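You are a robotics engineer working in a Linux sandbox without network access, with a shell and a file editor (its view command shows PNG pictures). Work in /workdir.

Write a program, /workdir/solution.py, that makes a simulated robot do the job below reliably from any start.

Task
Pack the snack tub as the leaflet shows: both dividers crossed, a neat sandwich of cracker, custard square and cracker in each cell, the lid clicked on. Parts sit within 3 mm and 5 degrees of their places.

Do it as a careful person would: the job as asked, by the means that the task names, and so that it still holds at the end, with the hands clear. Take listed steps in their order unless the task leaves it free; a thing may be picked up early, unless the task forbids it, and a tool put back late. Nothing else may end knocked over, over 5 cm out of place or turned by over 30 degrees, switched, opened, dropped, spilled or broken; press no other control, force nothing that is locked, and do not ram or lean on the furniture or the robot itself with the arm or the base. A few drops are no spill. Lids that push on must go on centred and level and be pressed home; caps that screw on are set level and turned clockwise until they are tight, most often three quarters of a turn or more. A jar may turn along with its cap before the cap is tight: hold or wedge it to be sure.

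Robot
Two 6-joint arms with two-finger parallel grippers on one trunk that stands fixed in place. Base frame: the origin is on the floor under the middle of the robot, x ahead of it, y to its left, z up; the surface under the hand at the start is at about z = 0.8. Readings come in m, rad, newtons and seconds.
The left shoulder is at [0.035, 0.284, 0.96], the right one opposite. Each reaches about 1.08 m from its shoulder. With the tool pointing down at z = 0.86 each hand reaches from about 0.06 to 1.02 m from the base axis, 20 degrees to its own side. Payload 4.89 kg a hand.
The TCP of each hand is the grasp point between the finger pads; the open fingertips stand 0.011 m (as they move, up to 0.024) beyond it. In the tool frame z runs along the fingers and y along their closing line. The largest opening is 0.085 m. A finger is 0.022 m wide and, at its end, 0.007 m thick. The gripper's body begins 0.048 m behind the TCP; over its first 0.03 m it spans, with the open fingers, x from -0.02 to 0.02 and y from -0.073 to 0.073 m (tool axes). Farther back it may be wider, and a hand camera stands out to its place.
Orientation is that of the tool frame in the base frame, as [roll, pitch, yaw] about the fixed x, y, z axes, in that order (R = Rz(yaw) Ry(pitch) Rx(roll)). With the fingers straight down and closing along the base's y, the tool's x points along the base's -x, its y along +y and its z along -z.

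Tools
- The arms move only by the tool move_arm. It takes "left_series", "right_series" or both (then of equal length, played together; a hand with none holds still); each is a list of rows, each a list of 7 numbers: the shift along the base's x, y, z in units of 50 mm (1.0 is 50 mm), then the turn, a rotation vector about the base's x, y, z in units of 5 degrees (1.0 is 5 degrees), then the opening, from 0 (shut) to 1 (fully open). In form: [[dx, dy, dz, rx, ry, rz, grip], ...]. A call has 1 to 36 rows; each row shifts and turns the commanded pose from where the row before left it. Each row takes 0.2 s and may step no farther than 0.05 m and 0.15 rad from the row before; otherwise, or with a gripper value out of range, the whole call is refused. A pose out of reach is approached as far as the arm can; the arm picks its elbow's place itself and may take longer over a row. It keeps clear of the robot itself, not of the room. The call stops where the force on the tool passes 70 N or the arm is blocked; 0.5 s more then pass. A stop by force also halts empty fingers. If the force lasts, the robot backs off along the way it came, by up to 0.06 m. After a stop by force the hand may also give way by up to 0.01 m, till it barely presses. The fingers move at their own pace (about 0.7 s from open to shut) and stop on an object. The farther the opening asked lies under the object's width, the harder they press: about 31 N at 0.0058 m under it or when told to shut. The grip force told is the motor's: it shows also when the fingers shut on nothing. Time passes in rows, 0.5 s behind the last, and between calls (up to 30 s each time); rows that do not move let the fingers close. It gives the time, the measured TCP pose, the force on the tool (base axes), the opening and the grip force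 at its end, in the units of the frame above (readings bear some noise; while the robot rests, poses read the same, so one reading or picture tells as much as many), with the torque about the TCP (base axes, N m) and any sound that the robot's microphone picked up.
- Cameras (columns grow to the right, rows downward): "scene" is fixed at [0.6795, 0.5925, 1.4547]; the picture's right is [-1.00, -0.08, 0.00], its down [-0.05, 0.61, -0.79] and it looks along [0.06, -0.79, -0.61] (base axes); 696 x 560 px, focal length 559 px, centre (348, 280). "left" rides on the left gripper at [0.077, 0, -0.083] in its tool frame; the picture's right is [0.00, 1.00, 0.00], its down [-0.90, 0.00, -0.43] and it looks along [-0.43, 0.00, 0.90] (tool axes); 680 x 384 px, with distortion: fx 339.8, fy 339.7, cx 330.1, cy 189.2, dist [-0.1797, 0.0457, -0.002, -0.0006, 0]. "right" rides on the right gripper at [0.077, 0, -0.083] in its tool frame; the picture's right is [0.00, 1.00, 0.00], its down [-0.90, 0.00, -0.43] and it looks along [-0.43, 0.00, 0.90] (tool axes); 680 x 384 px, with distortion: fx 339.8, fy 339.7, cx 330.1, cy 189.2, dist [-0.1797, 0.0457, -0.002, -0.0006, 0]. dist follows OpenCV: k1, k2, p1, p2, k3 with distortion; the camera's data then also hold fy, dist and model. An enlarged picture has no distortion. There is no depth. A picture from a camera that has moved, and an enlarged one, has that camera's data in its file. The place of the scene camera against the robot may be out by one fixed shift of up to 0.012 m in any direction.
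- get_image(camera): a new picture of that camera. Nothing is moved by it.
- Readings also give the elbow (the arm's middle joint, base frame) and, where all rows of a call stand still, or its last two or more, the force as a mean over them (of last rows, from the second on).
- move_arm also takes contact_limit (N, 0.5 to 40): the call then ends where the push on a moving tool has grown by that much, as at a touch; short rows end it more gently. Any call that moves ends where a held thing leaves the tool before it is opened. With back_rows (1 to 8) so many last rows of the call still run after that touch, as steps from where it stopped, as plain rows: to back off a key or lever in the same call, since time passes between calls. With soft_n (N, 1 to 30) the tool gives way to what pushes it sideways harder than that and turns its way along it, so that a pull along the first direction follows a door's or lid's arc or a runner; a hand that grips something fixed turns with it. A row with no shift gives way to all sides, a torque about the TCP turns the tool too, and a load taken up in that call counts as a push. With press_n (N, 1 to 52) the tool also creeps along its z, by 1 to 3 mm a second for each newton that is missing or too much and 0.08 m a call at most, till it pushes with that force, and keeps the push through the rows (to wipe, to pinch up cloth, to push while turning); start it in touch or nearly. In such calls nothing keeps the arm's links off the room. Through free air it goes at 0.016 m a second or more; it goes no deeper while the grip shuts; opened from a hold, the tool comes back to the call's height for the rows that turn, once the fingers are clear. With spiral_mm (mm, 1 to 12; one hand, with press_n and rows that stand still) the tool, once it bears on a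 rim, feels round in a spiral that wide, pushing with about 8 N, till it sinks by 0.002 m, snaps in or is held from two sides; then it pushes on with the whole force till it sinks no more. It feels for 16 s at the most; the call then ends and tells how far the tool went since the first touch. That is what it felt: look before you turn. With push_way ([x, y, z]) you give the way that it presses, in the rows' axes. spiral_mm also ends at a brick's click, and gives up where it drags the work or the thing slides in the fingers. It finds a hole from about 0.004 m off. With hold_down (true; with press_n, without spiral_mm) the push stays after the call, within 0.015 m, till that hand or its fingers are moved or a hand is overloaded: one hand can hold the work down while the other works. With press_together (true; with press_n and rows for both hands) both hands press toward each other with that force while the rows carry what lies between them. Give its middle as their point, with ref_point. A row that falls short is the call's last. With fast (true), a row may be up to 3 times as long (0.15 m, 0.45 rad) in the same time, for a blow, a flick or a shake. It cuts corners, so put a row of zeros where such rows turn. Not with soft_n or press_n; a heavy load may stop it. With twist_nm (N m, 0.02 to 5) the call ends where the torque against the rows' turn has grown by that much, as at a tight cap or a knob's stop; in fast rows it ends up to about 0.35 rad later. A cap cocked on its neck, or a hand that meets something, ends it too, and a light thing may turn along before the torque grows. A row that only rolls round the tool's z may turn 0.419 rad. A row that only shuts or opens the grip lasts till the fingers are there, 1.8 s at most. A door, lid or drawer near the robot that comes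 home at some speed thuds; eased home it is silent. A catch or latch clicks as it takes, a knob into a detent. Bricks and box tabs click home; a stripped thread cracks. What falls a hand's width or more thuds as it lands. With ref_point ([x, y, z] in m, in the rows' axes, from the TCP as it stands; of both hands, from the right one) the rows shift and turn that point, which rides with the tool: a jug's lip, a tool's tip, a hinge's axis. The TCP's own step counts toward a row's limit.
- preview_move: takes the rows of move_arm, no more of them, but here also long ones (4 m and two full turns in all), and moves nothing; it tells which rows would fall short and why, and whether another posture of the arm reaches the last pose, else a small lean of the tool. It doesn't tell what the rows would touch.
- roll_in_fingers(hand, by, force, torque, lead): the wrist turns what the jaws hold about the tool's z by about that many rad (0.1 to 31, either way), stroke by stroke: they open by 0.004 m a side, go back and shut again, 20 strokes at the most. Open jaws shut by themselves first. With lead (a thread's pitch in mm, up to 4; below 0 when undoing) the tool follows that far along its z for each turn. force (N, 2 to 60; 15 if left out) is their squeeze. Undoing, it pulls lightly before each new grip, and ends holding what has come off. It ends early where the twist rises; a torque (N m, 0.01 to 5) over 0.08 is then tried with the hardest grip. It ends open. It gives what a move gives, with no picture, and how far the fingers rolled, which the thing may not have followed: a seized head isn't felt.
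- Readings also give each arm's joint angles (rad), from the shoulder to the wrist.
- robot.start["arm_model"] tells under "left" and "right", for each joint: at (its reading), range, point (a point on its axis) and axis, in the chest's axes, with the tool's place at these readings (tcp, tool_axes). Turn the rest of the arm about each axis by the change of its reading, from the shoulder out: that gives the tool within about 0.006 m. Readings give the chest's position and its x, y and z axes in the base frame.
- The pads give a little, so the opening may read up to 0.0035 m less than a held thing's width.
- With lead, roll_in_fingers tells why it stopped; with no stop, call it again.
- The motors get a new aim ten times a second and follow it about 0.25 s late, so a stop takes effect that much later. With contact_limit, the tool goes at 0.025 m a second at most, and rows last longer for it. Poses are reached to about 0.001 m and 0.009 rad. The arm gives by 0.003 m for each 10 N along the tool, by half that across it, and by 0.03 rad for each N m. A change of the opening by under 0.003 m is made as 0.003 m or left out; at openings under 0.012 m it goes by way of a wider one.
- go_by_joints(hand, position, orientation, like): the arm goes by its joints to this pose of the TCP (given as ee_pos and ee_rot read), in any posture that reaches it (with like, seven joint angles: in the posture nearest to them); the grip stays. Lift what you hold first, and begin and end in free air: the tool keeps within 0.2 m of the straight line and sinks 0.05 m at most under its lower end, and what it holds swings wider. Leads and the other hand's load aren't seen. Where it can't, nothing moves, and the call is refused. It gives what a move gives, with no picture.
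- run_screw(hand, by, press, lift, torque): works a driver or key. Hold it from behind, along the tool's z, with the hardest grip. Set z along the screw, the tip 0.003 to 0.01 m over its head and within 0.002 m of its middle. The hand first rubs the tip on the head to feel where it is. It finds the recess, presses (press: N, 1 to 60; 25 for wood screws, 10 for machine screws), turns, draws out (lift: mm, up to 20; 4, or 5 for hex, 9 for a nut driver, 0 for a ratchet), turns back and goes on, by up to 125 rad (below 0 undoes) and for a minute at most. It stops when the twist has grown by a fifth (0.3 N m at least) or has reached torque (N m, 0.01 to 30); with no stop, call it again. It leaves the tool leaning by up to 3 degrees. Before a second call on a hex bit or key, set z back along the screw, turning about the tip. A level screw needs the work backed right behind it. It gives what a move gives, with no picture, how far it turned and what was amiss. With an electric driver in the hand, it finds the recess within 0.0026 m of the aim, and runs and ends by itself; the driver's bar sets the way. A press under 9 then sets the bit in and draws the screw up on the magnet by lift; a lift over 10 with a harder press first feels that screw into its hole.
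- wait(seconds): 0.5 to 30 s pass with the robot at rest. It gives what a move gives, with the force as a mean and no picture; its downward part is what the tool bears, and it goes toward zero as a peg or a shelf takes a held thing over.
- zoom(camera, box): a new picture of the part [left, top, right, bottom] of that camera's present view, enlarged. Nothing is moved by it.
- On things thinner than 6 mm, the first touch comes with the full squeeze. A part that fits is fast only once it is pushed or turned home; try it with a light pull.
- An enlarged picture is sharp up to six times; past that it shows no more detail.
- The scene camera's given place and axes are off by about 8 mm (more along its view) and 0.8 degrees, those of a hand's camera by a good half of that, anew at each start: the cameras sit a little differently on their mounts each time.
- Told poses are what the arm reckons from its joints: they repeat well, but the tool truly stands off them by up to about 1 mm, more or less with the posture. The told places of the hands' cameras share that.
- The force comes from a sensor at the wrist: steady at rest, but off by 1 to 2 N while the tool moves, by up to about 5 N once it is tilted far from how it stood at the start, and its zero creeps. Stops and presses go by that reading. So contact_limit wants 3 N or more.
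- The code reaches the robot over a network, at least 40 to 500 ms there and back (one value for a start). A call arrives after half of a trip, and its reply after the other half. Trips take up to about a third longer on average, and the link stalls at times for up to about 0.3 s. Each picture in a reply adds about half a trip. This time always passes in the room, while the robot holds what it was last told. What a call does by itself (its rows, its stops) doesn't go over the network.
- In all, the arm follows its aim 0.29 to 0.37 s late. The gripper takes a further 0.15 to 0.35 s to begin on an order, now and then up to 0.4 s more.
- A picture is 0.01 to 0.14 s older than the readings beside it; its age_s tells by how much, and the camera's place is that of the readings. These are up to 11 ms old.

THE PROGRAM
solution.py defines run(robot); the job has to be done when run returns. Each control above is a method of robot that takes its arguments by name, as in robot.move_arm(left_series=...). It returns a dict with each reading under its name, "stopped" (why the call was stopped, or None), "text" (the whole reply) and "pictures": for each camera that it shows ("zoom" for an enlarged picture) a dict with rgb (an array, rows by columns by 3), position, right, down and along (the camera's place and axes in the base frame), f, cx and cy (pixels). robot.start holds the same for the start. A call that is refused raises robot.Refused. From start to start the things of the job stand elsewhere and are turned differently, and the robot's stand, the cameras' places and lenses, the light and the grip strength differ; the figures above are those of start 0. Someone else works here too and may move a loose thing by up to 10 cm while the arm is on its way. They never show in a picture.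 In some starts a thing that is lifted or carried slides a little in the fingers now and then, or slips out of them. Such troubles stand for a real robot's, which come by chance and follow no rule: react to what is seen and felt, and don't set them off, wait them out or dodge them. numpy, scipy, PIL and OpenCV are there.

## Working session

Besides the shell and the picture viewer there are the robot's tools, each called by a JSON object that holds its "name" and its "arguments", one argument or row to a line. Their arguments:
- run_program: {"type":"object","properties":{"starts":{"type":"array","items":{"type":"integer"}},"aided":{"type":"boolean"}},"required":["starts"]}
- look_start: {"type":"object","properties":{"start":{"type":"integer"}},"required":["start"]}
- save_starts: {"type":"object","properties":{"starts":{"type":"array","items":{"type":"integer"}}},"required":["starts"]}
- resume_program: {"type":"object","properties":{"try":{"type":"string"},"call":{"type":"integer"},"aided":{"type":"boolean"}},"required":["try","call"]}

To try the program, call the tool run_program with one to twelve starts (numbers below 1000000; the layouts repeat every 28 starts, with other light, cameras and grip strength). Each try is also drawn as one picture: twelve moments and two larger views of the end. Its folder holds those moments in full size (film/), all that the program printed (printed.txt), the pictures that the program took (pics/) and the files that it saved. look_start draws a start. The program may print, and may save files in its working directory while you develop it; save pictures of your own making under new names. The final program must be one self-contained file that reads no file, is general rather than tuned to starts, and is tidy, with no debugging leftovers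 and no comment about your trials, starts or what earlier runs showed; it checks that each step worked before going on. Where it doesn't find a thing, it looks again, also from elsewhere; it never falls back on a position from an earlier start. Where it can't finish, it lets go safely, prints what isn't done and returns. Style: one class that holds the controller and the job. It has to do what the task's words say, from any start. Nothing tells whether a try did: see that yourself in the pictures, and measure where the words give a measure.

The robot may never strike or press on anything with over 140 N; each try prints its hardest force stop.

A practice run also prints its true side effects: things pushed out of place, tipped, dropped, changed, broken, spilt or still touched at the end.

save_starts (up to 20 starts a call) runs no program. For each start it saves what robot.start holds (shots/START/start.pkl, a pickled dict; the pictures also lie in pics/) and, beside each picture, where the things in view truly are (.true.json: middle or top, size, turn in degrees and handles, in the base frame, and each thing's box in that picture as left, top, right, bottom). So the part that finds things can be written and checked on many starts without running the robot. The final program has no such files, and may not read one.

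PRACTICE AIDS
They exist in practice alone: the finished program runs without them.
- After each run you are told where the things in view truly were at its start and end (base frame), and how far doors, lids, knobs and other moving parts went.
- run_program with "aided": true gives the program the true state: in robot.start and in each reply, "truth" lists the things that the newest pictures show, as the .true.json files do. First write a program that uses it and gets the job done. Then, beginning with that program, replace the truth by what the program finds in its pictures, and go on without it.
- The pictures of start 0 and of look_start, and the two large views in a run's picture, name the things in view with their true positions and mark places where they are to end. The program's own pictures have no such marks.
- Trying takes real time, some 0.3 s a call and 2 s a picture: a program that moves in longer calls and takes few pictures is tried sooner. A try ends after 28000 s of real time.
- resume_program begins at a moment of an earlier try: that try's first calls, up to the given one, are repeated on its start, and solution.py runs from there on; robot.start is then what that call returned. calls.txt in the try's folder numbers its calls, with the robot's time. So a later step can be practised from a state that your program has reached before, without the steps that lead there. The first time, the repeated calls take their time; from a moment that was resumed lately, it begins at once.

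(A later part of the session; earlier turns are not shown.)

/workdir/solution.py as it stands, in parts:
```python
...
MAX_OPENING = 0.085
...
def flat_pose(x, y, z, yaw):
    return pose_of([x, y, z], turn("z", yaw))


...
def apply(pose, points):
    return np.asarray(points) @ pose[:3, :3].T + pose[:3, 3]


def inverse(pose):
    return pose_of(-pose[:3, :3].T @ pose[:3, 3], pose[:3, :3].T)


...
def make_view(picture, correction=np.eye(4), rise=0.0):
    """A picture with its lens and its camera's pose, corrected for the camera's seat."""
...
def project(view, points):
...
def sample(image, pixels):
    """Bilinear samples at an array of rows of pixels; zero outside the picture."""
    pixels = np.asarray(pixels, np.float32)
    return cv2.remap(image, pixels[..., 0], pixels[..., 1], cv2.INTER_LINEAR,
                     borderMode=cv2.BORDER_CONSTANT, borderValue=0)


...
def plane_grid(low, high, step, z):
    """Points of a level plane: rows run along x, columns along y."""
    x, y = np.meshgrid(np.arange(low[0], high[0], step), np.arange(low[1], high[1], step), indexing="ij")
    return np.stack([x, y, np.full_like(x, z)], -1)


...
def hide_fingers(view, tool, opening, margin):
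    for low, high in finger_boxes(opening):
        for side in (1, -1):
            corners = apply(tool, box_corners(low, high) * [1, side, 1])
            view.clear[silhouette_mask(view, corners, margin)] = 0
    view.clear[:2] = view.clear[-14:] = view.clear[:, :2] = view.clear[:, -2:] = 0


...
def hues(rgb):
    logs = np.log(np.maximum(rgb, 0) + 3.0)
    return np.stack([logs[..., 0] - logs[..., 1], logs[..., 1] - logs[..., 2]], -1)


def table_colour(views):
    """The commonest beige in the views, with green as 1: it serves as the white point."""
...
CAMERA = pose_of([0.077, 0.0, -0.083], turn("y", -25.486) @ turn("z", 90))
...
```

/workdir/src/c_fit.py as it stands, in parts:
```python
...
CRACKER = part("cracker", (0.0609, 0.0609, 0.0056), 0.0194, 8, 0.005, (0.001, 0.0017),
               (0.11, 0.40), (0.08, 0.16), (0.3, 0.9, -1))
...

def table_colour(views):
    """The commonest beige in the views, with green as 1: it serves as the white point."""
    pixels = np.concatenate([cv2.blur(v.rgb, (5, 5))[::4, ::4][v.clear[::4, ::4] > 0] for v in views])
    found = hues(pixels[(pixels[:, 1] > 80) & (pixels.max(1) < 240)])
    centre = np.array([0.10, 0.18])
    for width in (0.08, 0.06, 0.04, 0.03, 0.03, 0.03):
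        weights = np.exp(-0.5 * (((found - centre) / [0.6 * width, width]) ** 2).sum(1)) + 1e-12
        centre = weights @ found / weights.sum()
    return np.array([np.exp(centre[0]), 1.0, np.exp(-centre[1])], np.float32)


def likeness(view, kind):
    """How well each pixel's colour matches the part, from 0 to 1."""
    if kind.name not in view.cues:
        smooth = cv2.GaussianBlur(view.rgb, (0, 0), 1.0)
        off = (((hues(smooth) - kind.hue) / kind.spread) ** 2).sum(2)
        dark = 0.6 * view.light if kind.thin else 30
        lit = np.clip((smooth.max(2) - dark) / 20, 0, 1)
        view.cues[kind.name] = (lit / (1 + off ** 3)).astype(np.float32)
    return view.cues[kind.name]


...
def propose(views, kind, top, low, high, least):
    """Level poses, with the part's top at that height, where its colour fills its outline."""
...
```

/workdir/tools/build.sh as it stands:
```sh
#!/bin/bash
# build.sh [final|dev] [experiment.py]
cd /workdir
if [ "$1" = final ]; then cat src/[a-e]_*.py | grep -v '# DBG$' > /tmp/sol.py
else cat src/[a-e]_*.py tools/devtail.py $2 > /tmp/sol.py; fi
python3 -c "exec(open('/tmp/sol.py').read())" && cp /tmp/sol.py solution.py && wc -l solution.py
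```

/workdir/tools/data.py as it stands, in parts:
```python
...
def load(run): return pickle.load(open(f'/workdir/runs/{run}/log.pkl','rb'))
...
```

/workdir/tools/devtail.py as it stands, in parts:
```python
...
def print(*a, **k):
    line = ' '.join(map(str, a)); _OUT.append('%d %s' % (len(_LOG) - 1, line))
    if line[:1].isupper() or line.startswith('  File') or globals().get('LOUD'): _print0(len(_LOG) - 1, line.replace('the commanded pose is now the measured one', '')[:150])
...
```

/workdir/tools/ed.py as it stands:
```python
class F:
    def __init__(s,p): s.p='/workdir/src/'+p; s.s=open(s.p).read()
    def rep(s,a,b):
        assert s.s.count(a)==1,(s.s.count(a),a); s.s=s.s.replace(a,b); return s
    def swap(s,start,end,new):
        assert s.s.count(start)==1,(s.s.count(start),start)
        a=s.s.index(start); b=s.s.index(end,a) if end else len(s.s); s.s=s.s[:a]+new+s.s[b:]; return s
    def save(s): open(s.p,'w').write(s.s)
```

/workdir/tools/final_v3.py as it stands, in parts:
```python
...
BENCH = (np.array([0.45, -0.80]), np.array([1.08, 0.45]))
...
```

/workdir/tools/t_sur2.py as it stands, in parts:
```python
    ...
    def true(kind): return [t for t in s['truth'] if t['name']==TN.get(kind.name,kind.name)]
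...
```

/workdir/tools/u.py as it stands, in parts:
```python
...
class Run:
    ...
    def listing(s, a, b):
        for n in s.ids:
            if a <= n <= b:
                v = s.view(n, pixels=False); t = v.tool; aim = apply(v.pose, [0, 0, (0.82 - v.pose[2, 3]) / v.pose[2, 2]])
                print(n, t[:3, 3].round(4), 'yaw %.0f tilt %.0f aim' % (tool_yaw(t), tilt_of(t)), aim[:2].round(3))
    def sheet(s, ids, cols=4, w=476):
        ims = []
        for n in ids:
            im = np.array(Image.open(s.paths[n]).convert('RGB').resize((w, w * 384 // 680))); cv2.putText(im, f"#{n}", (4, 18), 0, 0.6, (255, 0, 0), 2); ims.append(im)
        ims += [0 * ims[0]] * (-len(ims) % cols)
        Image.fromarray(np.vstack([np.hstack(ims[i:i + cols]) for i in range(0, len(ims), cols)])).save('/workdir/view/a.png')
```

```bash
cd /workdir/tools; cat > /tmp/t_w.py <<'EOF'
import glob, json, pickle, numpy as np, cv2
from PIL import Image
exec(open('/workdir/solution.py').read())
def view(p):
    pic = json.load(open(p[:-3] + 'json')); pic['rgb'] = np.array(Image.open(p).convert('RGB'))
    v = make_view(pic); hide_fingers(v, v.told @ inverse(CAMERA), MAX_OPENING, 16); return v
STARTS = list(range(28)) + list(range(200, 280))
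def truth_colours(s, hand, v):
    T = json.load(open(f'/workdir/shots/{s}/pics/000_{hand}.true.json'))['things']; C = {}
    sm = cv2.blur(v.rgb, (3, 3))
    for t in T:
        if 'centre' not in t or 'size' not in t or 'yaw' not in t: continue
        P = flat_pose(*t['centre'], t['yaw']); sz = np.array(t['size'])
        g = plane_grid(-.3 * sz, .3 * sz, .003, sz[2] / 2 * (-1 if t['name'] == 'snack tub' else 1))
        if not g.size: continue
        px = project(v, apply(P, g)); ok = sample(v.clear, px) > .99
        C.setdefault(t['name'], []).append(sample(sm, px)[ok])
    return {k: np.concatenate(c) for k, c in C.items() if sum(map(len, c)) > 40}
if __name__ == '__main__':
    rows = []
    for s in STARTS:
        for hand in ('right', 'left'):
            v = view(f'/workdir/shots/{s}/pics/000_{hand}.png'); C = truth_colours(s, hand, v)
            if 'plain cracker' not in C: continue
            c = np.median(hues(C['plain cracker']), 0); w = hues(table_colour([v]) * 1e4)
            rows.append((s, hand[0], *c, *w, *(c - w), np.median(C['plain cracker'], 0)[0], v.light))
    A = np.array([r[2:] for r in rows]); print(len(A)); print(np.percentile(A, [0, 2, 10, 50, 90, 98, 100], axis=0).round(2))
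    for r in rows:
        if abs(r[6] - .11) > .04 or abs(r[7] - .38) > .09: print(r[:2], np.round(r[2:], 2))
EOF
python3 /tmp/t_w.py
```

```text
216
[[ 1.2000e-01  3.9000e-01 -2.0000e-02  5.0000e-02  7.0000e-02  2.8000e-01
   8.1350e+01  7.0000e+01]
 [ 1.4000e-01  4.4000e-01  3.0000e-02  8.0000e-02  9.0000e-02  3.2000e-01
   1.4753e+02  1.1300e+02]
 [ 1.7000e-01  4.9000e-01  6.0000e-02  1.3000e-01  1.0000e-01  3.4000e-01
   1.5823e+02  1.2350e+02]
 [ 2.0000e-01  5.5000e-01  1.0000e-01  1.7000e-01  1.1000e-01  3.8000e-01
   1.8319e+02  1.4400e+02]
 [ 2.4000e-01  6.2000e-01  1.3000e-01  2.3000e-01  1.2000e-01  4.1000e-01
   2.1451e+02  1.6517e+02]
 [ 2.6000e-01  6.6000e-01  1.4000e-01  2.6000e-01  1.3000e-01  4.2000e-01
   2.4787e+02  1.8320e+02]
 [ 2.8000e-01  6.7000e-01  1.7000e-01  2.8000e-01  2.0000e-01  5.3000e-01
   2.5265e+02  1.9700e+02]]
(212, 'r') [1.6000e-01 5.2000e-01 9.0000e-02 2.0000e-01 7.0000e-02 3.2000e-01
 2.5265e+02 1.9700e+02]
(235, 'r') [ 1.800e-01  5.800e-01 -2.000e-02  5.000e-02  2.000e-01  5.300e-01
  8.135e+01  7.000e+01]
(257, 'r') [1.900e-01 4.300e-01 1.000e-01 1.500e-01 8.000e-02 2.800e-01 2.259e+02
 1.660e+02]
```

```bash
cd /workdir/tools; cat > /tmp/t_w2.py <<'EOF'
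exec(open('/tmp/t_w.py').read().split("if __name__")[0])
rows=[]
for s in STARTS:
    for hand in ('right','left'):
        v=view(f'/workdir/shots/{s}/pics/000_{hand}.png'); C=truth_colours(s,hand,v)
        if 'plain cracker' in C: rows.append((np.median(C['plain cracker'],0)[0], np.percentile(C['plain cracker'][:,0],[5,95]), s, hand))
rows.sort(key=lambda r:r[0]); pick=rows[:6]+rows[-6:]
ims=[]
for c,p,s,hand in pick:
    im=np.array(Image.open(f'/workdir/shots/{s}/pics/000_{hand}.png').convert('RGB').resize((408,230))); cv2.putText(im,f'{s} {hand} {c:.0f}',(4,18),0,.6,(255,0,0),2); ims.append(im); print(s,hand,c.round(),p.round())
Image.fromarray(np.vstack([np.hstack(ims[i:i+4]) for i in range(0,len(ims),4)])).save('/workdir/view/a.png')
EOF
python3 /tmp/t_w2.py
```

```text
235 right 81.0 [76. 85.]
3 left 137.0 [129. 144.]
27 right 146.0 [138. 151.]
8 right 146.0 [137. 153.]
216 left 147.0 [139. 156.]
230 left 148.0 [138. 158.]
263 right 248.0 [217. 255.]
19 left 248.0 [235. 254.]
249 left 252.0 [242. 255.]
244 left 252.0 [243. 255.]
250 left 253.0 [243. 255.]
212 right 253.0 [240. 255.]
```

View /workdir/view/a.png

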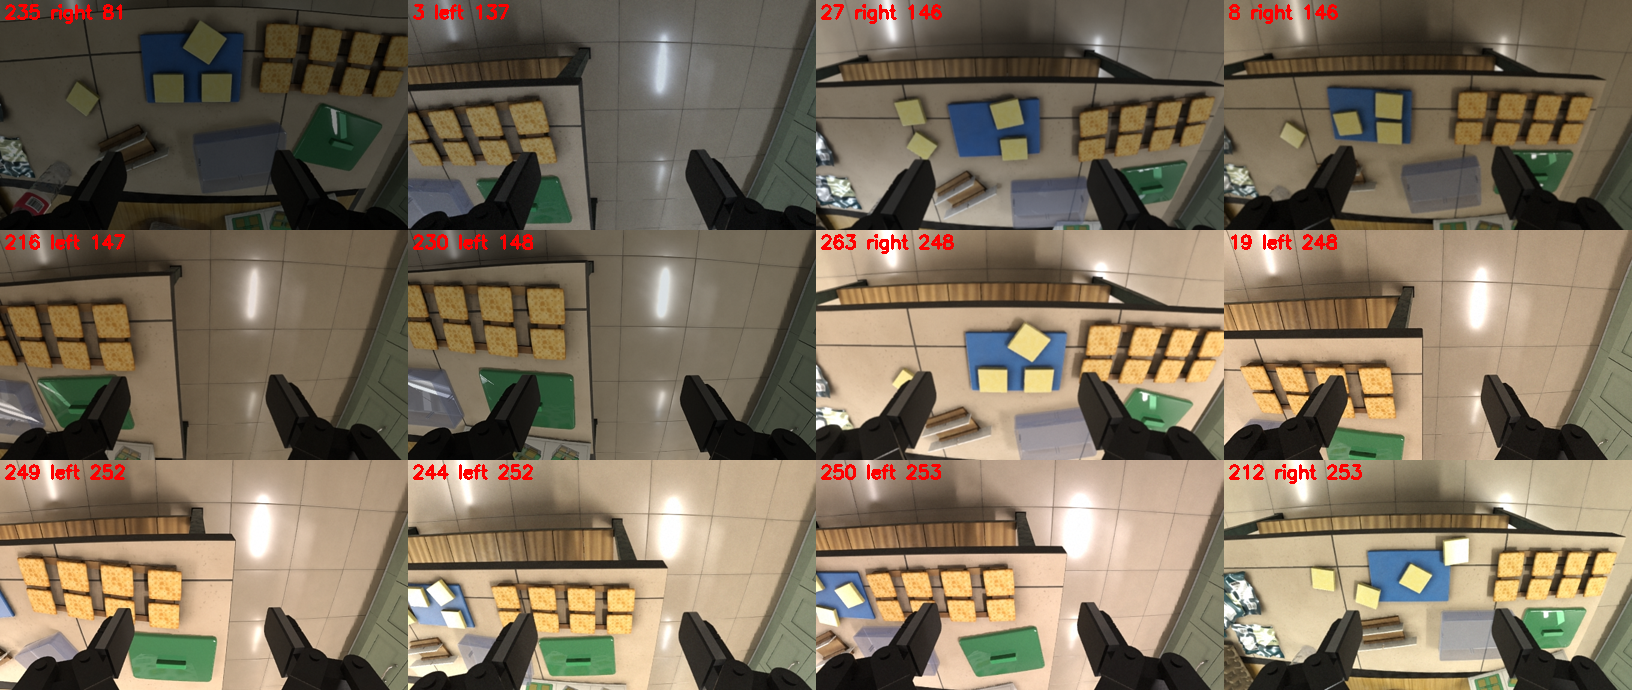

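```bash
cd /workdir/tools; cat > /tmp/e4.py <<'EOF'
from ed import F
F('c_fit.py').swap('def table_colour(views):', 'def likeness(', '''def table_colour(views):
    """The table's colour with green as 1, which serves as the white point: the commonest colour
    beside which that of the crackers shows as well."""
    pixels = []
    for view in views:
        smooth = cv2.blur(view.rgb, (5, 5))[::4, ::4][view.clear[::4, ::4] > 0]
        pixels.append(smooth[(smooth[:, 1] > 0.55 * view.light) & (smooth.max(1) < 250)])
    found, step = hues(np.concatenate(pixels)), 0.01
    ticks = np.arange(-0.6, 1.4, step)
    counts = np.histogram2d(*found.T, [ticks, ticks])[0]
    crackers = np.roll(cv2.GaussianBlur(counts, (0, 0), 4), -np.round(CRACKER.hue / step).astype(int), (0, 1))
    merit = cv2.GaussianBlur(counts, (0, 0), 1.5) * np.sqrt(crackers)
    centre = ticks[list(np.unravel_index(merit.argmax(), merit.shape))]
    for _ in range(4):
        weights = np.exp(-0.5 * (((found - centre) / [0.018, 0.03]) ** 2).sum(1)) + 1e-12
        centre = weights @ found / weights.sum()
    return np.array([np.exp(centre[0]), 1.0, np.exp(-centre[1])], np.float32)


''').rep('''        dark = 0.6 * view.light if kind.thin else 30
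        lit = np.clip((smooth.max(2) - dark) / 20, 0, 1)
''', '''        lit = np.clip((smooth.max(2) / view.light - (0.6 if kind.thin else 0.2)) / 0.14, 0, 1)
''').save()
EOF
PYTHONPATH=.:$PYTHONPATH python3 /tmp/e4.py; ./build.sh final
cat > /tmp/t_w3.py <<'EOF'
exec(open('/tmp/t_w.py').read().split("if __name__")[0])
np.set_printoptions(suppress=True, linewidth=200)
OLD = {}; exec(open('/workdir/tools/final_v3.py').read(), OLD)
num = lambda p: int(p.split('/')[-1].split('_')[0])
H = lambda w: hues(w * 1e4)
rows = []
for s in STARTS:
    for hand in ('right', 'left'):
        v = view(f'/workdir/shots/{s}/pics/000_{hand}.png'); C = truth_colours(s, hand, v)
        c = np.median(hues(C['plain cracker']), 0); w = H(table_colour([v])); o = H(OLD['table_colour']([v]))
        rows.append((*(c - w), *(w - o)))
        if abs(w - o).max() > 0.025: print(s, hand, 'new', w.round(2), 'old', o.round(2), 'cracker-new', (c - w).round(2))
print(np.percentile(rows, [0, 2, 50, 98, 100], axis=0).round(3))
rng = np.random.default_rng(0); D, Sc = [], []
for run in sorted(glob.glob('/workdir/runs/05[23]_*') + glob.glob('/workdir/runs/062_*')):
    for hand in ('right', 'left'):
        P = [p for p in sorted(glob.glob(f'{run}/pics/*_{hand}.png'), key=num) if num(p) > 0][:2]
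        if not P: continue
        V = [view(p) for p in P]; w, o = H(table_colour(V)), H(OLD['table_colour'](V)); D.append(w - o)
        if abs(w - o).max() > 0.02: print(run[-11:], hand, 'new', w.round(2), 'old', o.round(2))
        for k in range(3):
            gain = np.exp(rng.uniform(-.22, .22, 3)) * rng.choice([.4, .7, 1.0, 1.15]) if k else np.ones(3); U = []
            for p in P:
                pic = json.load(open(p[:-3] + 'json')); pic['rgb'] = np.clip(np.array(Image.open(p).convert('RGB')) * gain, 0, 255).round()
                u = make_view(pic); hide_fingers(u, u.told @ inverse(CAMERA), MAX_OPENING, 16); U.append(u)
            white = table_colour(U); e = H(white) - w - H(gain)
            for u in U: u.rgb /= white
            sc = [s for s, _ in propose(U, CRACKER, CRACKER.top, *BENCH, least=0.2)] + [0] * 4; Sc.append(sc[3])
            if abs(e).max() > 0.04 or sc[3] < .55: print('   ', run[-11:], hand, 'gain', gain.round(2), 'err', e.round(2), '4th score %.2f' % sc[3])
print(np.percentile(D, [0, 50, 100], axis=0).round(3), np.percentile(Sc, [0, 5, 50]).round(2), len(Sc))
EOF
time python3 /tmp/t_w3.py
```

```text
1925 solution.py
235 right new [0.06 0.17] old [-0.02  0.05] cracker-new [0.11 0.4 ]
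[[ 0.07   0.285 -0.003 -0.004]
 [ 0.086  0.325 -0.002 -0.002]
 [ 0.109  0.379 -0.    -0.   ]
 [ 0.125  0.418  0.001  0.002]
 [ 0.128  0.424  0.084  0.125]]
    052_start70 left gain [1.41 0.99 1.42] err [-0.01  0.01] 4th score 0.36
053_start62 right new [0.12 0.24] old [0.1  0.21]
    053_start62 right gain [0.87 0.95 0.83] err [-0.03 -0.05] 4th score 0.66
062_start76 right new [0.24 0.26] old [0.18 0.17]
[[-0.01  -0.018]
 [-0.    -0.   ]
 [ 0.06   0.094]] [0.36 0.73 0.76] 177
real	1m59.483s
user	2m4.574s
sys	0m7.320s
```

```bash
cd /workdir/tools; cp ../solution.py final_v4.py; cat > /tmp/t_w4.py <<'EOF'
exec(open('/tmp/t_w.py').read().split("if __name__")[0])
np.set_printoptions(suppress=True, linewidth=200)
rows = []
for s in range(200, 280):
    v = view(f'/workdir/shots/{s}/pics/000_right.png'); C = truth_colours(s, 'right', v); g = v.rgb.mean(2)
    grad = lambda sg: np.hypot(*np.gradient(cv2.GaussianBlur(g, (0, 0), sg)))
    sharp = np.percentile(grad(0.6), 99.5) / np.percentile(grad(2.5), 99.5)
    noise = np.median(abs(v.rgb - cv2.GaussianBlur(v.rgb, (0, 0), 2))[v.clear > 0]) / v.light * 100
    w = hues(table_colour([v]) * 1e4); c = np.median(hues(C['plain cracker']), 0) - w
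    u = np.median(hues(C['custard square']), 0) - w if 'custard square' in C else [np.nan] * 2
    t = np.median(hues(C['snack tub']), 0) - w if 'snack tub' in C else [np.nan] * 2
    rows.append((s, v.light, sharp, noise, *w, *c, *u, *t))
A = np.array(rows); names = 'light sharp noise wR wB cR cB uR uB tR tB'.split()
for k, n in enumerate(names, 1):
    B = A[np.isfinite(A[:, k])]; o = np.argsort(B[:, k]); print(n, 'median %.2f' % np.median(B[:, k]), 'low', [(int(r[0]), round(float(r[k]), 2)) for r in B[o[:3]]], 'high', [(int(r[0]), round(float(r[k]), 2)) for r in B[o[-3:]]])
EOF
python3 /tmp/t_w4.py
```

```text
light median 142.00 low [(235, 70.0), (216, 113.0), (236, 119.0)] high [(266, 178.0), (263, 185.0), (212, 197.0)]
sharp median 2.35 low [(219, 1.86), (225, 1.96), (214, 1.98)] high [(231, 2.71), (237, 2.76), (249, 2.82)]
noise median 1.09 low [(240, 0.7), (222, 0.74), (269, 0.75)] high [(216, 1.82), (256, 1.86), (248, 1.9)]
wR median 0.10 low [(238, 0.03), (222, 0.04), (208, 0.04)] high [(216, 0.14), (236, 0.16), (228, 0.17)]
wB median 0.18 low [(238, 0.08), (204, 0.11), (222, 0.12)] high [(253, 0.26), (226, 0.27), (228, 0.28)]
cR median 0.11 low [(212, 0.07), (257, 0.08), (210, 0.09)] high [(222, 0.12), (249, 0.12), (274, 0.12)]
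cB median 0.37 low [(257, 0.28), (210, 0.31), (263, 0.32)] high [(242, 0.4), (268, 0.4), (235, 0.4)]
uR median -0.04 low [(236, -0.06), (240, -0.06), (228, -0.05)] high [(218, -0.03), (274, -0.03), (222, -0.02)]
uB median 0.28 low [(236, 0.12), (240, 0.19), (215, 0.21)] high [(258, 0.31), (216, 0.31), (202, 0.32)]
tR median -0.09 low [(203, -0.11), (235, -0.11), (217, -0.11)] high [(226, -0.08), (212, -0.08), (257, -0.08)]
tB median -0.21 low [(203, -0.29), (227, -0.28), (255, -0.27)] high [(244, -0.19), (212, -0.19), (257, -0.18)]
```

{"name": "run_program", "arguments": {
  "starts": [76,235,212,257,263,219,248,236]
}}

```text
start 76: the program ran to its end; ended at 2310 s after 1053 calls; force stops 0; side effects: none; picture: runs/067_start76/film.png
truly, at the start (base frame, m): snack tub middle [0.916, -0.12, 0.823], turned 84.0 degrees; long divider middle [0.948, -0.361, 0.823], turned -77.0 degrees; short divider middle [0.894, -0.374, 0.823], turned -77.0 degrees; plain cracker middle [0.703, 0.234, 0.817], turned -90.0 degrees; plain cracker middle [0.773, 0.232, 0.817], turned -90.0 degrees; custard square middle [0.772, -0.215, 0.813], turned -90.0 degrees; plain cracker middle [0.701, 0.144, 0.817], turned -93.0 degrees; plain cracker middle [0.771, 0.142, 0.817], turned -94.0 degrees; custard square middle [0.773, -0.389, 0.81], turned 24.0 degrees; plain cracker middle [0.699, 0.054, 0.817], turned -92.0 degrees; plain cracker middle [0.769, 0.052, 0.817], turned -94.0 degrees; custard square middle [0.69, -0.221, 0.813], turned 116.0 degrees; plain cracker middle [0.696, -0.036, 0.817], turned -89.0 degrees; plain cracker middle [0.766, -0.038, 0.817], turned -91.0 degrees; custard square middle [0.704, -0.306, 0.813], turned -92.0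 degrees; snack tub lid middle [0.909, 0.121, 0.814], turned -86.0 degrees
truly, at the end (base frame, m): snack tub middle [0.891, -0.16, 0.823], turned 95.0 degrees; short divider middle [0.891, -0.16, 0.819], turned 4.0 degrees; plain cracker middle [0.859, -0.212, 0.823], turned -86.0 degrees; plain cracker middle [0.852, -0.115, 0.823], turned -86.0 degrees; plain cracker middle [0.859, -0.211, 0.807], turned -86.0 degrees; plain cracker middle [0.851, -0.116, 0.807], turned -85.0 degrees; custard square middle [0.859, -0.212, 0.815], turned 94.0 degrees; plain cracker middle [0.924, -0.11, 0.807], turned -85.0 degrees; custard square middle [0.853, -0.115, 0.815], turned -86.0 degrees; snack tub lid middle [0.891, -0.16, 0.852], turned -85.0 degrees
The tub is packed and its lid is on.

start 235: the program ran to its end; ended at 1946 s after 1076 calls; force stops 0; side effects: none; picture: runs/067_start235/film.png
truly, at the start (base frame, m): snack tub middle [0.848, -0.248, 0.823], turned -82.0 degrees; long divider middle [0.862, -0.495, 0.823], turned -64.0 degrees; short divider middle [0.811, -0.519, 0.823], turned -64.0 degrees; plain cracker middle [0.596, 0.081, 0.817], turned -90.0 degrees; plain cracker middle [0.666, 0.079, 0.817], turned -90.0 degrees; custard square middle [0.679, -0.307, 0.813], turned -90.0 degrees; plain cracker middle [0.593, -0.009, 0.817], turned -93.0 degrees; plain cracker middle [0.663, -0.011, 0.817], turned -94.0 degrees; custard square middle [0.679, -0.399, 0.813], turned -91.0 degrees; plain cracker middle [0.591, -0.099, 0.817], turned -92.0 degrees; plain cracker middle [0.661, -0.101, 0.817], turned -94.0 degrees; custard square middle [0.7, -0.59, 0.805], turned 47.0 degrees; plain cracker middle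 [0.588, -0.189, 0.817], turned -89.0 degrees; plain cracker middle [0.658, -0.191, 0.817], turned -91.0 degrees; custard square middle [0.594, -0.33, 0.813], turned -124.0 degrees; snack tub lid middle [0.819, 0.006, 0.814], turned -107.0 degrees
truly, at the end (base frame, m): snack tub middle [0.849, -0.249, 0.823], turned -82.0 degrees; plain cracker middle [0.82, -0.301, 0.823], turned -83.0 degrees; plain cracker middle [0.806, -0.206, 0.807], turned -82.0 degrees; custard square middle [0.819, -0.301, 0.815], turned 8.0 degrees; plain cracker middle [0.819, -0.301, 0.807], turned -82.0 degrees; snack tub lid middle [0.849, -0.249, 0.852], turned -83.0 degrees; custard board middle [0.645, -0.353, 0.804], turned -90.0 degrees
Looking again: the custard square has moved.
The tub is packed and its lid is on.

start 212: the program ran to its end; ended at 1704 s after 898 calls; force stops 0; side effects: none; picture: runs/067_start212/film.png
truly, at the start (base frame, m): snack tub middle [0.862, -0.205, 0.823], turned -91.0 degrees; long divider middle [0.89, -0.461, 0.823], turned -80.0 degrees; short divider middle [0.835, -0.471, 0.823], turned -80.0 degrees; plain cracker middle [0.649, 0.126, 0.817], turned -88.0 degrees; plain cracker middle [0.719, 0.127, 0.817], turned -88.0 degrees; custard square middle [0.686, -0.367, 0.813], turned 149.0 degrees; plain cracker middle [0.65, 0.036, 0.817], turned -90.0 degrees; plain cracker middle [0.72, 0.037, 0.817], turned -92.0 degrees; custard square middle [0.69, -0.596, 0.805], turned 171.0 degrees; plain cracker middle [0.651, -0.054, 0.817], turned -90.0 degrees; plain cracker middle [0.721, -0.053, 0.817], turned -92.0 degrees; custard square middle [0.621, -0.275, 0.812], turned -86.0 degrees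; plain cracker middle [0.652, -0.144, 0.817], turned -87.0 degrees; plain cracker middle [0.722, -0.143, 0.817], turned -89.0 degrees; custard square middle [0.735, -0.487, 0.812], turned 74.0 degrees; snack tub lid middle [0.871, 0.036, 0.814], turned -93.0 degrees
truly, at the end (base frame, m): snack tub middle [0.862, -0.205, 0.823], turned -91.0 degrees; plain cracker middle [0.826, -0.156, 0.823], turned -91.0 degrees; plain cracker middle [0.898, -0.158, 0.823], turned -91.0 degrees; custard square middle [0.825, -0.253, 0.815], turned 179.0 degrees; plain cracker middle [0.825, -0.253, 0.807], turned -91.0 degrees; plain cracker middle [0.896, -0.255, 0.807], turned -91.0 degrees; custard square middle [0.897, -0.255, 0.815], turned -91.0 degrees; plain cracker middle [0.826, -0.156, 0.807], turned -91.0 degrees; plain cracker middle [0.899, -0.158, 0.807], turned -90.0 degrees; custard square middle [0.827, -0.156, 0.815], turned 89.0 degrees; snack tub lid middle [0.862, -0.205, 0.852], turned -91.0 degrees; custard board middle [0.688, -0.38, 0.804], turned -90.0 degrees
The tub is packed and its lid is on.

start 257: the program ran to its end; ended at 1841 s after 967 calls; force stops 0; side effects: none; picture: runs/067_start257/film.png
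truly, at the start (base frame, m): snack tub middle [0.935, -0.221, 0.823], turned -101.0 degrees; long divider middle [0.958, -0.507, 0.823], turned -124.0 degrees; short divider middle [0.911, -0.475, 0.823], turned -124.0 degrees; plain cracker middle [0.703, 0.121, 0.817], turned -93.0 degrees; plain cracker middle [0.772, 0.116, 0.817], turned -93.0 degrees; custard square middle [0.694, -0.434, 0.813], turned 137.0 degrees; plain cracker middle [0.696, 0.031, 0.817], turned -95.0 degrees; plain cracker middle [0.766, 0.026, 0.817], turned -96.0 degrees; custard square middle [0.778, -0.43, 0.813], turned -84.0 degrees; plain cracker middle [0.689, -0.058, 0.817], turned -95.0 degrees; plain cracker middle [0.759, -0.064, 0.817], turned -96.0 degrees; custard square middle [0.786, -0.354, 0.813], turned 7.0 degrees; plain cracker middle [0.683, -0.148, 0.817], turned -92.0 degrees; plain cracker middle [0.753, -0.153, 0.817], turned -93.0 degrees; custard square middle [0.792, -0.551, 0.805], turned 136.0 degrees; snack tub lid middle [0.933, 0.034, 0.814], turned -105.0 degrees
truly, at the end (base frame, m): snack tub middle [0.897, -0.227, 0.823], turned -80.0 degrees; plain cracker middle [0.869, -0.282, 0.823], turned -81.0 degrees; plain cracker middle [0.853, -0.186, 0.823], turned -81.0 degrees; plain cracker middle [0.923, -0.174, 0.823], turned -80.0 degrees; plain cracker middle [0.869, -0.281, 0.807], turned -81.0 degrees; plain cracker middle [0.94, -0.27, 0.807], turned -81.0 degrees; plain cracker middle [0.923, -0.174, 0.807], turned -80.0 degrees; custard square middle [0.871, -0.281, 0.815], turned 99.0 degrees; snack tub lid middle [0.897, -0.227, 0.852], turned -80.0 degrees; custard board middle [0.739, -0.388, 0.804], turned -84.0 degrees
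The tub is packed and its lid is on.

start 263: the program ran to its end; ended at 1585 s after 841 calls; force stops 0; side effects: none; picture: runs/067_start263/film.png
truly, at the start (base frame, m): snack tub middle [0.848, -0.248, 0.823], turned -82.0 degrees; long divider middle [0.862, -0.495, 0.823], turned -64.0 degrees; short divider middle [0.811, -0.519, 0.823], turned -64.0 degrees; plain cracker middle [0.596, 0.081, 0.817], turned -90.0 degrees; plain cracker middle [0.666, 0.079, 0.817], turned -90.0 degrees; custard square middle [0.679, -0.307, 0.813], turned -90.0 degrees; plain cracker middle [0.593, -0.009, 0.817], turned -93.0 degrees; plain cracker middle [0.663, -0.011, 0.817], turned -94.0 degrees; custard square middle [0.679, -0.399, 0.813], turned -91.0 degrees; plain cracker middle [0.591, -0.099, 0.817], turned -92.0 degrees; plain cracker middle [0.661, -0.101, 0.817], turned -94.0 degrees; custard square middle [0.7, -0.59, 0.805], turned 47.0 degrees; plain cracker middle [0.588, -0.189, 0.817], turned -89.0 degrees; plain cracker middle [0.658, -0.191, 0.817], turned -91.0 degrees; custard square middle [0.594, -0.33, 0.813], turned -124.0 degrees; snack tub lid middle [0.819, 0.006, 0.814], turned -107.0 degrees
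truly, at the end (base frame, m): snack tub middle [0.849, -0.247, 0.823], turned -82.0 degrees; plain cracker middle [0.82, -0.3, 0.823], turned -82.0 degrees; custard square middle [0.821, -0.301, 0.815], turned 8.0 degrees; plain cracker middle [0.821, -0.3, 0.807], turned -82.0 degrees; snack tub lid middle [0.849, -0.247, 0.852], turned -82.0 degrees; custard board middle [0.645, -0.353, 0.804], turned -90.0 degrees
The tub is packed and its lid is on.

start 219: the program ran to its end; ended at 1688 s after 865 calls; force stops 0; side effects: none; picture: runs/067_start219/film.png
truly, at the start (base frame, m): snack tub middle [0.812, -0.229, 0.823], turned -90.0 degrees; long divider middle [0.854, -0.464, 0.823], turned -113.0 degrees; short divider middle [0.803, -0.442, 0.823], turned -113.0 degrees; plain cracker middle [0.603, 0.108, 0.817], turned -93.0 degrees; plain cracker middle [0.672, 0.103, 0.817], turned -93.0 degrees; custard square middle [0.701, -0.371, 0.813], turned -89.0 degrees; plain cracker middle [0.596, 0.018, 0.817], turned -95.0 degrees; plain cracker middle [0.666, 0.013, 0.817], turned -97.0 degrees; custard square middle [0.696, -0.485, 0.812], turned 47.0 degrees; plain cracker middle [0.589, -0.071, 0.817], turned -95.0 degrees; plain cracker middle [0.659, -0.077, 0.817], turned -97.0 degrees; custard square middle [0.604, -0.334, 0.813], turned -93.0 degrees; plain cracker middle [0.583, -0.161, 0.817], turned -92.0 degrees; plain cracker middle [0.652, -0.166, 0.817], turned -94.0 degrees; custard square middle [0.569, -0.435, 0.813], turned 72.0 degrees; snack tub lid middle [0.812, 0.02, 0.814], turned -90.0 degrees
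truly, at the end (base frame, m): snack tub middle [0.812, -0.229, 0.823], turned -90.0 degrees; plain cracker middle [0.776, -0.18, 0.823], turned -90.0 degrees; plain cracker middle [0.776, -0.18, 0.807], turned -90.0 degrees; custard square middle [0.775, -0.18, 0.815], turned 90.0 degrees; snack tub lid middle [0.812, -0.229, 0.852], turned -90.0 degrees; custard board middle [0.638, -0.38, 0.804], turned -90.0 degrees
The tub is packed and its lid is on.

start 248: the program ran to its end; ended at 2356 s after 1153 calls; force stops 0; side effects: none; picture: runs/067_start248/film.png
truly, at the start (base frame, m): snack tub middle [0.84, -0.073, 0.823], turned 7.0 degrees; long divider middle [0.844, -0.277, 0.823], turned -102.0 degrees; short divider middle [0.79, -0.266, 0.823], turned -102.0 degrees; plain cracker middle [0.586, 0.238, 0.817], turned -86.0 degrees; plain cracker middle [0.656, 0.241, 0.817], turned -86.0 degrees; custard square middle [0.672, -0.134, 0.813], turned -90.0 degrees; plain cracker middle [0.59, 0.148, 0.817], turned -88.0 degrees; plain cracker middle [0.66, 0.151, 0.817], turned -90.0 degrees; custard square middle [0.697, -0.256, 0.813], turned 59.0 degrees; plain cracker middle [0.594, 0.058, 0.817], turned -88.0 degrees; plain cracker middle [0.664, 0.061, 0.817], turned -90.0 degrees; custard square middle [0.604, -0.134, 0.813], turned -93.0 degrees; plain cracker middle [0.598, -0.032, 0.817], turned -85.0 degrees; plain cracker middle [0.668, -0.028, 0.817], turned -87.0 degrees; custard square middle [0.563, -0.285, 0.811], turned 180.0 degrees; snack tub lid middle [0.833, 0.219, 0.814], turned -83.0 degrees
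truly, at the end (base frame, m): snack tub middle [0.827, -0.078, 0.823], turned 7.0 degrees; long divider middle [0.827, -0.078, 0.819], turned 6.0 degrees; short divider middle [0.828, -0.078, 0.819], turned -83.0 degrees; plain cracker middle [0.586, 0.238, 0.817], turned -86.0 degrees; plain cracker middle [0.656, 0.241, 0.817], turned -86.0 degrees; custard square middle [0.88, -0.109, 0.815], turned -174.0 degrees; plain cracker middle [0.59, 0.148, 0.817], turned -88.0 degrees; plain cracker middle [0.66, 0.151, 0.817], turned -90.0 degrees; custard square middle [0.783, -0.119, 0.815], turned 96.0 degrees; plain cracker middle [0.776, -0.048, 0.807], turned -84.0 degrees; plain cracker middle [0.784, -0.119, 0.807], turned -173.0 degrees; custard square middle [0.872, -0.038, 0.815], turned -84.0 degrees; plain cracker middle [0.872, -0.037, 0.807], turned -84.0 degrees; plain cracker middle [0.879, -0.108, 0.807], turned -173.0 degrees; custard square middle [0.794, -0.17, 0.828], turned -173.0 degrees; snack tub lid middle [0.833, 0.219, 0.814], turned -83.0 degrees
Looking again: the arm was stopped: stopped in row 6 (right hand): the held thing left the tool; the commanded pose is now the measured one.
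Looking again: the custard square slipped out of the fingers.
Looking again: no custard square is in sight.
Looking again: no custard square is in sight.
Looking again: no custard square is in sight.
Looking again: no custard square is in sight.
Looking again: no custard square is in sight.
Looking again: no custard square is in sight.
Looking again: no custard square is in sight.
Looking again: no custard square is in sight.
Looking again: no custard square is in sight.
Looking again: no custard square is in sight.
Looking again: no custard square is in sight.
Stopped: the custard square could not be put in its place. Not packed: custard square, cracker, cracker, cracker, cracker, lid.

start 236: the program ran to its end; ended at 1883 s after 903 calls; force stops 0; side effects: none; picture: runs/067_start236/film.png
truly, at the start (base frame, m): snack tub middle [0.924, -0.18, 0.823], turned 97.0 degrees; long divider middle [0.906, -0.4, 0.823], turned -85.0 degrees; short divider middle [0.85, -0.404, 0.823], turned -85.0 degrees; plain cracker middle [0.682, 0.103, 0.817], turned -89.0 degrees; plain cracker middle [0.752, 0.102, 0.817], turned -89.0 degrees; custard square middle [0.771, -0.526, 0.805], turned -173.0 degrees; plain cracker middle [0.681, 0.013, 0.817], turned -91.0 degrees; plain cracker middle [0.751, 0.012, 0.817], turned -92.0 degrees; custard square middle [0.74, -0.257, 0.813], turned 98.0 degrees; plain cracker middle [0.681, -0.077, 0.817], turned -91.0 degrees; plain cracker middle [0.751, -0.078, 0.817], turned -92.0 degrees; custard square middle [0.679, -0.35, 0.813], turned 144.0 degrees; plain cracker middle [0.681, -0.167, 0.817], turned -88.0 degrees; plain cracker middle [0.751, -0.168, 0.817], turned -89.0 degrees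; custard square middle [0.676, -0.516, 0.805], turned -22.0 degrees; snack tub lid middle [0.936, 0.074, 0.814], turned -95.0 degrees
truly, at the end (base frame, m): snack tub middle [0.885, -0.194, 0.823], turned 97.0 degrees; plain cracker middle [0.843, -0.15, 0.823], turned -84.0 degrees; plain cracker middle [0.854, -0.245, 0.807], turned -83.0 degrees; plain cracker middle [0.844, -0.15, 0.807], turned -83.0 degrees; plain cracker middle [0.915, -0.142, 0.807], turned -83.0 degrees; plain cracker middle [0.926, -0.238, 0.807], turned -83.0 degrees; snack tub lid middle [0.885, -0.194, 0.852], turned -84.0 degrees; custard board middle [0.733, -0.321, 0.804], turned -88.0 degrees
The tub is packed and its lid is on.
```

```bash
cd /workdir/tools; python3 - <<'EOF'
exec(open('u.py').read())
r = Run('067_start248'); ids = [n for n in r.ids if n > 690]; print(len(r.ids), r.ids[-1])
r.listing(715, 900)
EOF
tail -5 ../runs/067_start248/calls.txt
```

```text
232 1201
719 [ 0.6195 -0.1006  1.0796] yaw 30 tilt 0 aim [ 0.693 -0.058]
721 [ 0.8197 -0.1194  1.0799] yaw 30 tilt 12 aim [ 0.954 -0.044]
723 [ 0.8195 -0.4504  1.0797] yaw 30 tilt 12 aim [ 0.953 -0.375]
725 [ 0.5997 -0.4501  1.08  ] yaw 30 tilt 0 aim [ 0.673 -0.409]
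727 [ 0.8255 -0.0687  0.9588] yaw 104 tilt 15 aim [ 0.83  -0.079]
729 [ 0.8339 -0.0862  0.9589] yaw -56 tilt 15 aim [ 0.826 -0.078]
731 [ 0.834  -0.0852  0.959 ] yaw -56 tilt 15 aim [ 0.826 -0.077]
733 [ 0.8266 -0.0686  0.9589] yaw 104 tilt 15 aim [ 0.83 -0.08]
735 [ 0.5991 -0.1148  0.8994] yaw 107 tilt 15 aim [ 0.607 -0.135]
737 [ 0.6184 -0.1482  0.9002] yaw -52 tilt 15 aim [ 0.604 -0.132]
739 [ 0.6048 -0.1334  0.8637] yaw 86 tilt 0 aim [ 0.605 -0.153]
741 [ 0.6056 -0.1321  0.841 ] yaw 86 tilt 0 aim [ 0.605 -0.162]
751 [ 0.6058 -0.1332  0.8444] yaw 86 tilt 0 aim [ 0.606 -0.162]
755 [ 0.8725 -0.0365  0.8732] yaw 96 tilt 0 aim [ 0.876 -0.051]
757 [ 0.8727 -0.0373  0.8731] yaw 96 tilt 0 aim [ 0.876 -0.052]
774 [ 0.8264 -0.0685  0.9596] yaw 104 tilt 15 aim [ 0.83  -0.078]
776 [ 0.8331 -0.0854  0.9582] yaw -56 tilt 15 aim [ 0.826 -0.077]
778 [ 0.5714 -0.301   0.9001] yaw -65 tilt 15 aim [ 0.561 -0.281]
780 [ 0.5626 -0.2666  0.9005] yaw 95 tilt 15 aim [ 0.567 -0.288]
782 [ 0.5641 -0.2955  0.8619] yaw 90 tilt 12 aim [ 0.565 -0.309]
785 [ 0.5645 -0.2911  0.8387] yaw 90 tilt 12 aim [ 0.566 -0.322]
793 [ 0.5642 -0.2884  0.8413] yaw 90 tilt 12 aim [ 0.566 -0.318]
818 [ 0.6198 -0.0993  1.0801] yaw 30 tilt 0 aim [ 0.695 -0.059]
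820 [ 0.8196 -0.121   1.0804] yaw 30 tilt 12 aim [ 0.953 -0.044]
822 [ 0.8201 -0.4503  1.0806] yaw 30 tilt 12 aim [ 0.954 -0.374]
824 [ 0.5999 -0.4496  1.079 ] yaw 30 tilt 0 aim [ 0.671 -0.41 ]
827 [ 0.826  -0.0686  0.9587] yaw 104 tilt 15 aim [ 0.831 -0.079]
829 [ 0.834  -0.0852  0.9592] yaw -56 tilt 15 aim [ 0.826 -0.077]
831 [ 0.834  -0.0852  0.9592] yaw -56 tilt 15 aim [ 0.826 -0.077]
833 [ 0.8262 -0.0685  0.9592] yaw 104 tilt 15 aim [ 0.83  -0.079]
835 [ 0.7917 -0.188   0.907 ] yaw 96 tilt 15 aim [ 0.796 -0.208]
837 [ 0.803  -0.221   0.9075] yaw -64 tilt 15 aim [ 0.793 -0.203]
839 [ 0.789  -0.1574  0.9476] yaw -84 tilt 9 aim [ 0.792 -0.202]
841 [ 0.7471 -0.2182  0.9464] yaw 16 tilt 10 aim [ 0.791 -0.208]
843 [ 0.8154 -0.249   0.9473] yaw 116 tilt 10 aim [ 0.795 -0.207]
845 [ 0.7928 -0.1872  0.9062] yaw 96 tilt 15 aim [ 0.797 -0.208]
847 [ 0.8032 -0.2215  0.9075] yaw -63 tilt 15 aim [ 0.792 -0.204]
849 [ 0.7887 -0.1565  0.9474] yaw -84 tilt 10 aim [ 0.792 -0.202]
851 [ 0.7472 -0.2192  0.9469] yaw 16 tilt 10 aim [ 0.792 -0.208]
853 [ 0.8145 -0.2486  0.9473] yaw 116 tilt 10 aim [ 0.796 -0.207]
855 [ 0.7953 -0.2127  1.0446] yaw 97 tilt 15 aim [ 0.797 -0.207]
857 [ 0.792  -0.2002  1.0443] yaw -63 tilt 15 aim [ 0.793 -0.204]
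859 [ 0.7888 -0.1557  0.9474] yaw -84 tilt 10 aim [ 0.792 -0.201]
862 [ 0.7472 -0.2185  0.9474] yaw 16 tilt 10 aim [ 0.793 -0.207]
864 [ 0.8155 -0.2493  0.9473] yaw 116 tilt 10 aim [ 0.797 -0.207]
866 [ 0.7924 -0.1876  0.9066] yaw 96 tilt 15 aim [ 0.797 -0.208]
868 [ 0.803  -0.2209  0.9065] yaw -64 tilt 15 aim [ 0.792 -0.203]
870 [ 0.7884 -0.1563  0.9472] yaw -83 tilt 10 aim [ 0.792 -0.202]
872 [ 0.7483 -0.2195  0.9473] yaw 16 tilt 10 aim [ 0.793 -0.208]
874 [ 0.8159 -0.2486  0.947 ] yaw 117 tilt 10 aim [ 0.797 -0.208]
892 [ 0.6198 -0.0991  1.0802] yaw -30 tilt 0 aim [ 0.692 -0.142]
894 [ 0.8194 -0.1203  1.0807] yaw -30 tilt 12 aim [ 0.952 -0.198]
896 [ 0.8198 -0.4501  1.0795] yaw -30 tilt 12 aim [ 0.952 -0.528]
898 [ 0.5997 -0.4502  1.0807] yaw -30 tilt 0 aim [ 0.671 -0.493]
1149 2347.8 s wait
1150 2349.1 s wait
1151 2350.2 s move_arm
1152 2351.4 s move_arm
1153 2356.1 s move_arm
```

View /workdir/runs/067_start248/film.png

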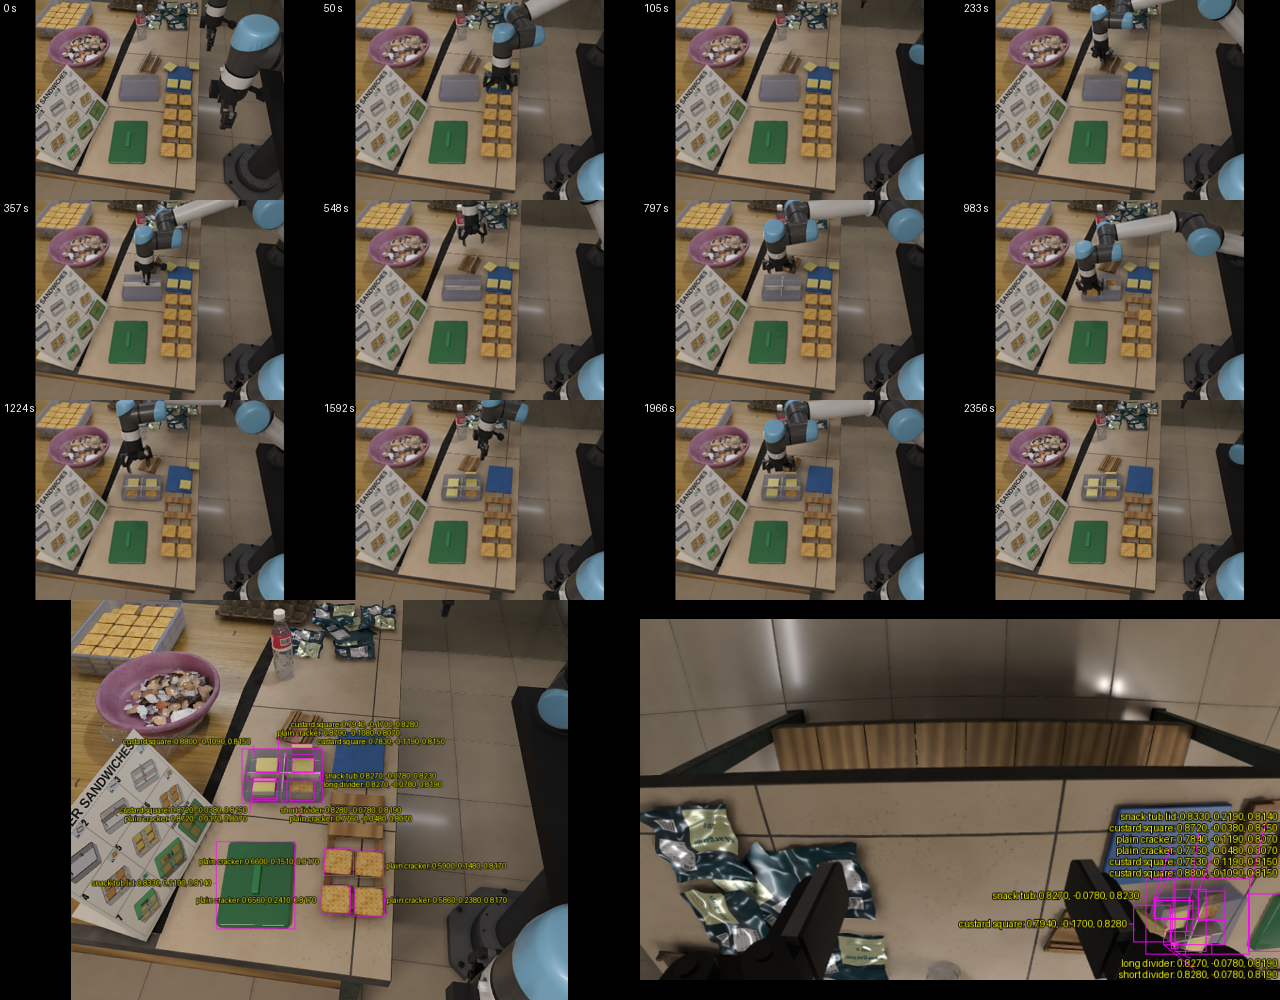

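```bash
cd /workdir/tools; python3 - <<'EOF'
exec(open('u.py').read())
r = Run('067_start248'); r.sheet([793, 820, 835, 837, 839, 841, 843, 855, 827], 3, 560)
EOF
sed -n 745,775p ../runs/067_start248/calls.txt | tr '\n' ';'
```

```text
745 1458.0 s move_arm;746 1459.2 s wait;747 1460.4 s wait;748 1461.7 s wait;749 1462.9 s move_arm;750 1464.2 s move_arm;751 1469.2 s move_arm;752 1472.6 s move_arm;753 1472.9 s get_image;754 1475.8 s move_arm;755 1476.1 s get_image;756 1480.3 s move_arm;757 1484.6 s move_arm;758 1484.8 s get_image;759 1487.7 s move_arm;760 1487.9 s get_image;761 1491.4 s move_arm;762 1491.6 s get_image;763 1494.4 s move_arm;764 1494.7 s get_image;765 1508.6 s move_arm;766 1508.9 s get_image;767 1514.9 s move_arm;768 1515.1 s get_image;769 1516.9 s move_arm;770 1517.1 s get_image;771 1523.1 s move_arm;772 1523.4 s get_image;773 1526.4 s move_arm;774 1526.6 s get_image;775 1532.6 s move_arm;
```

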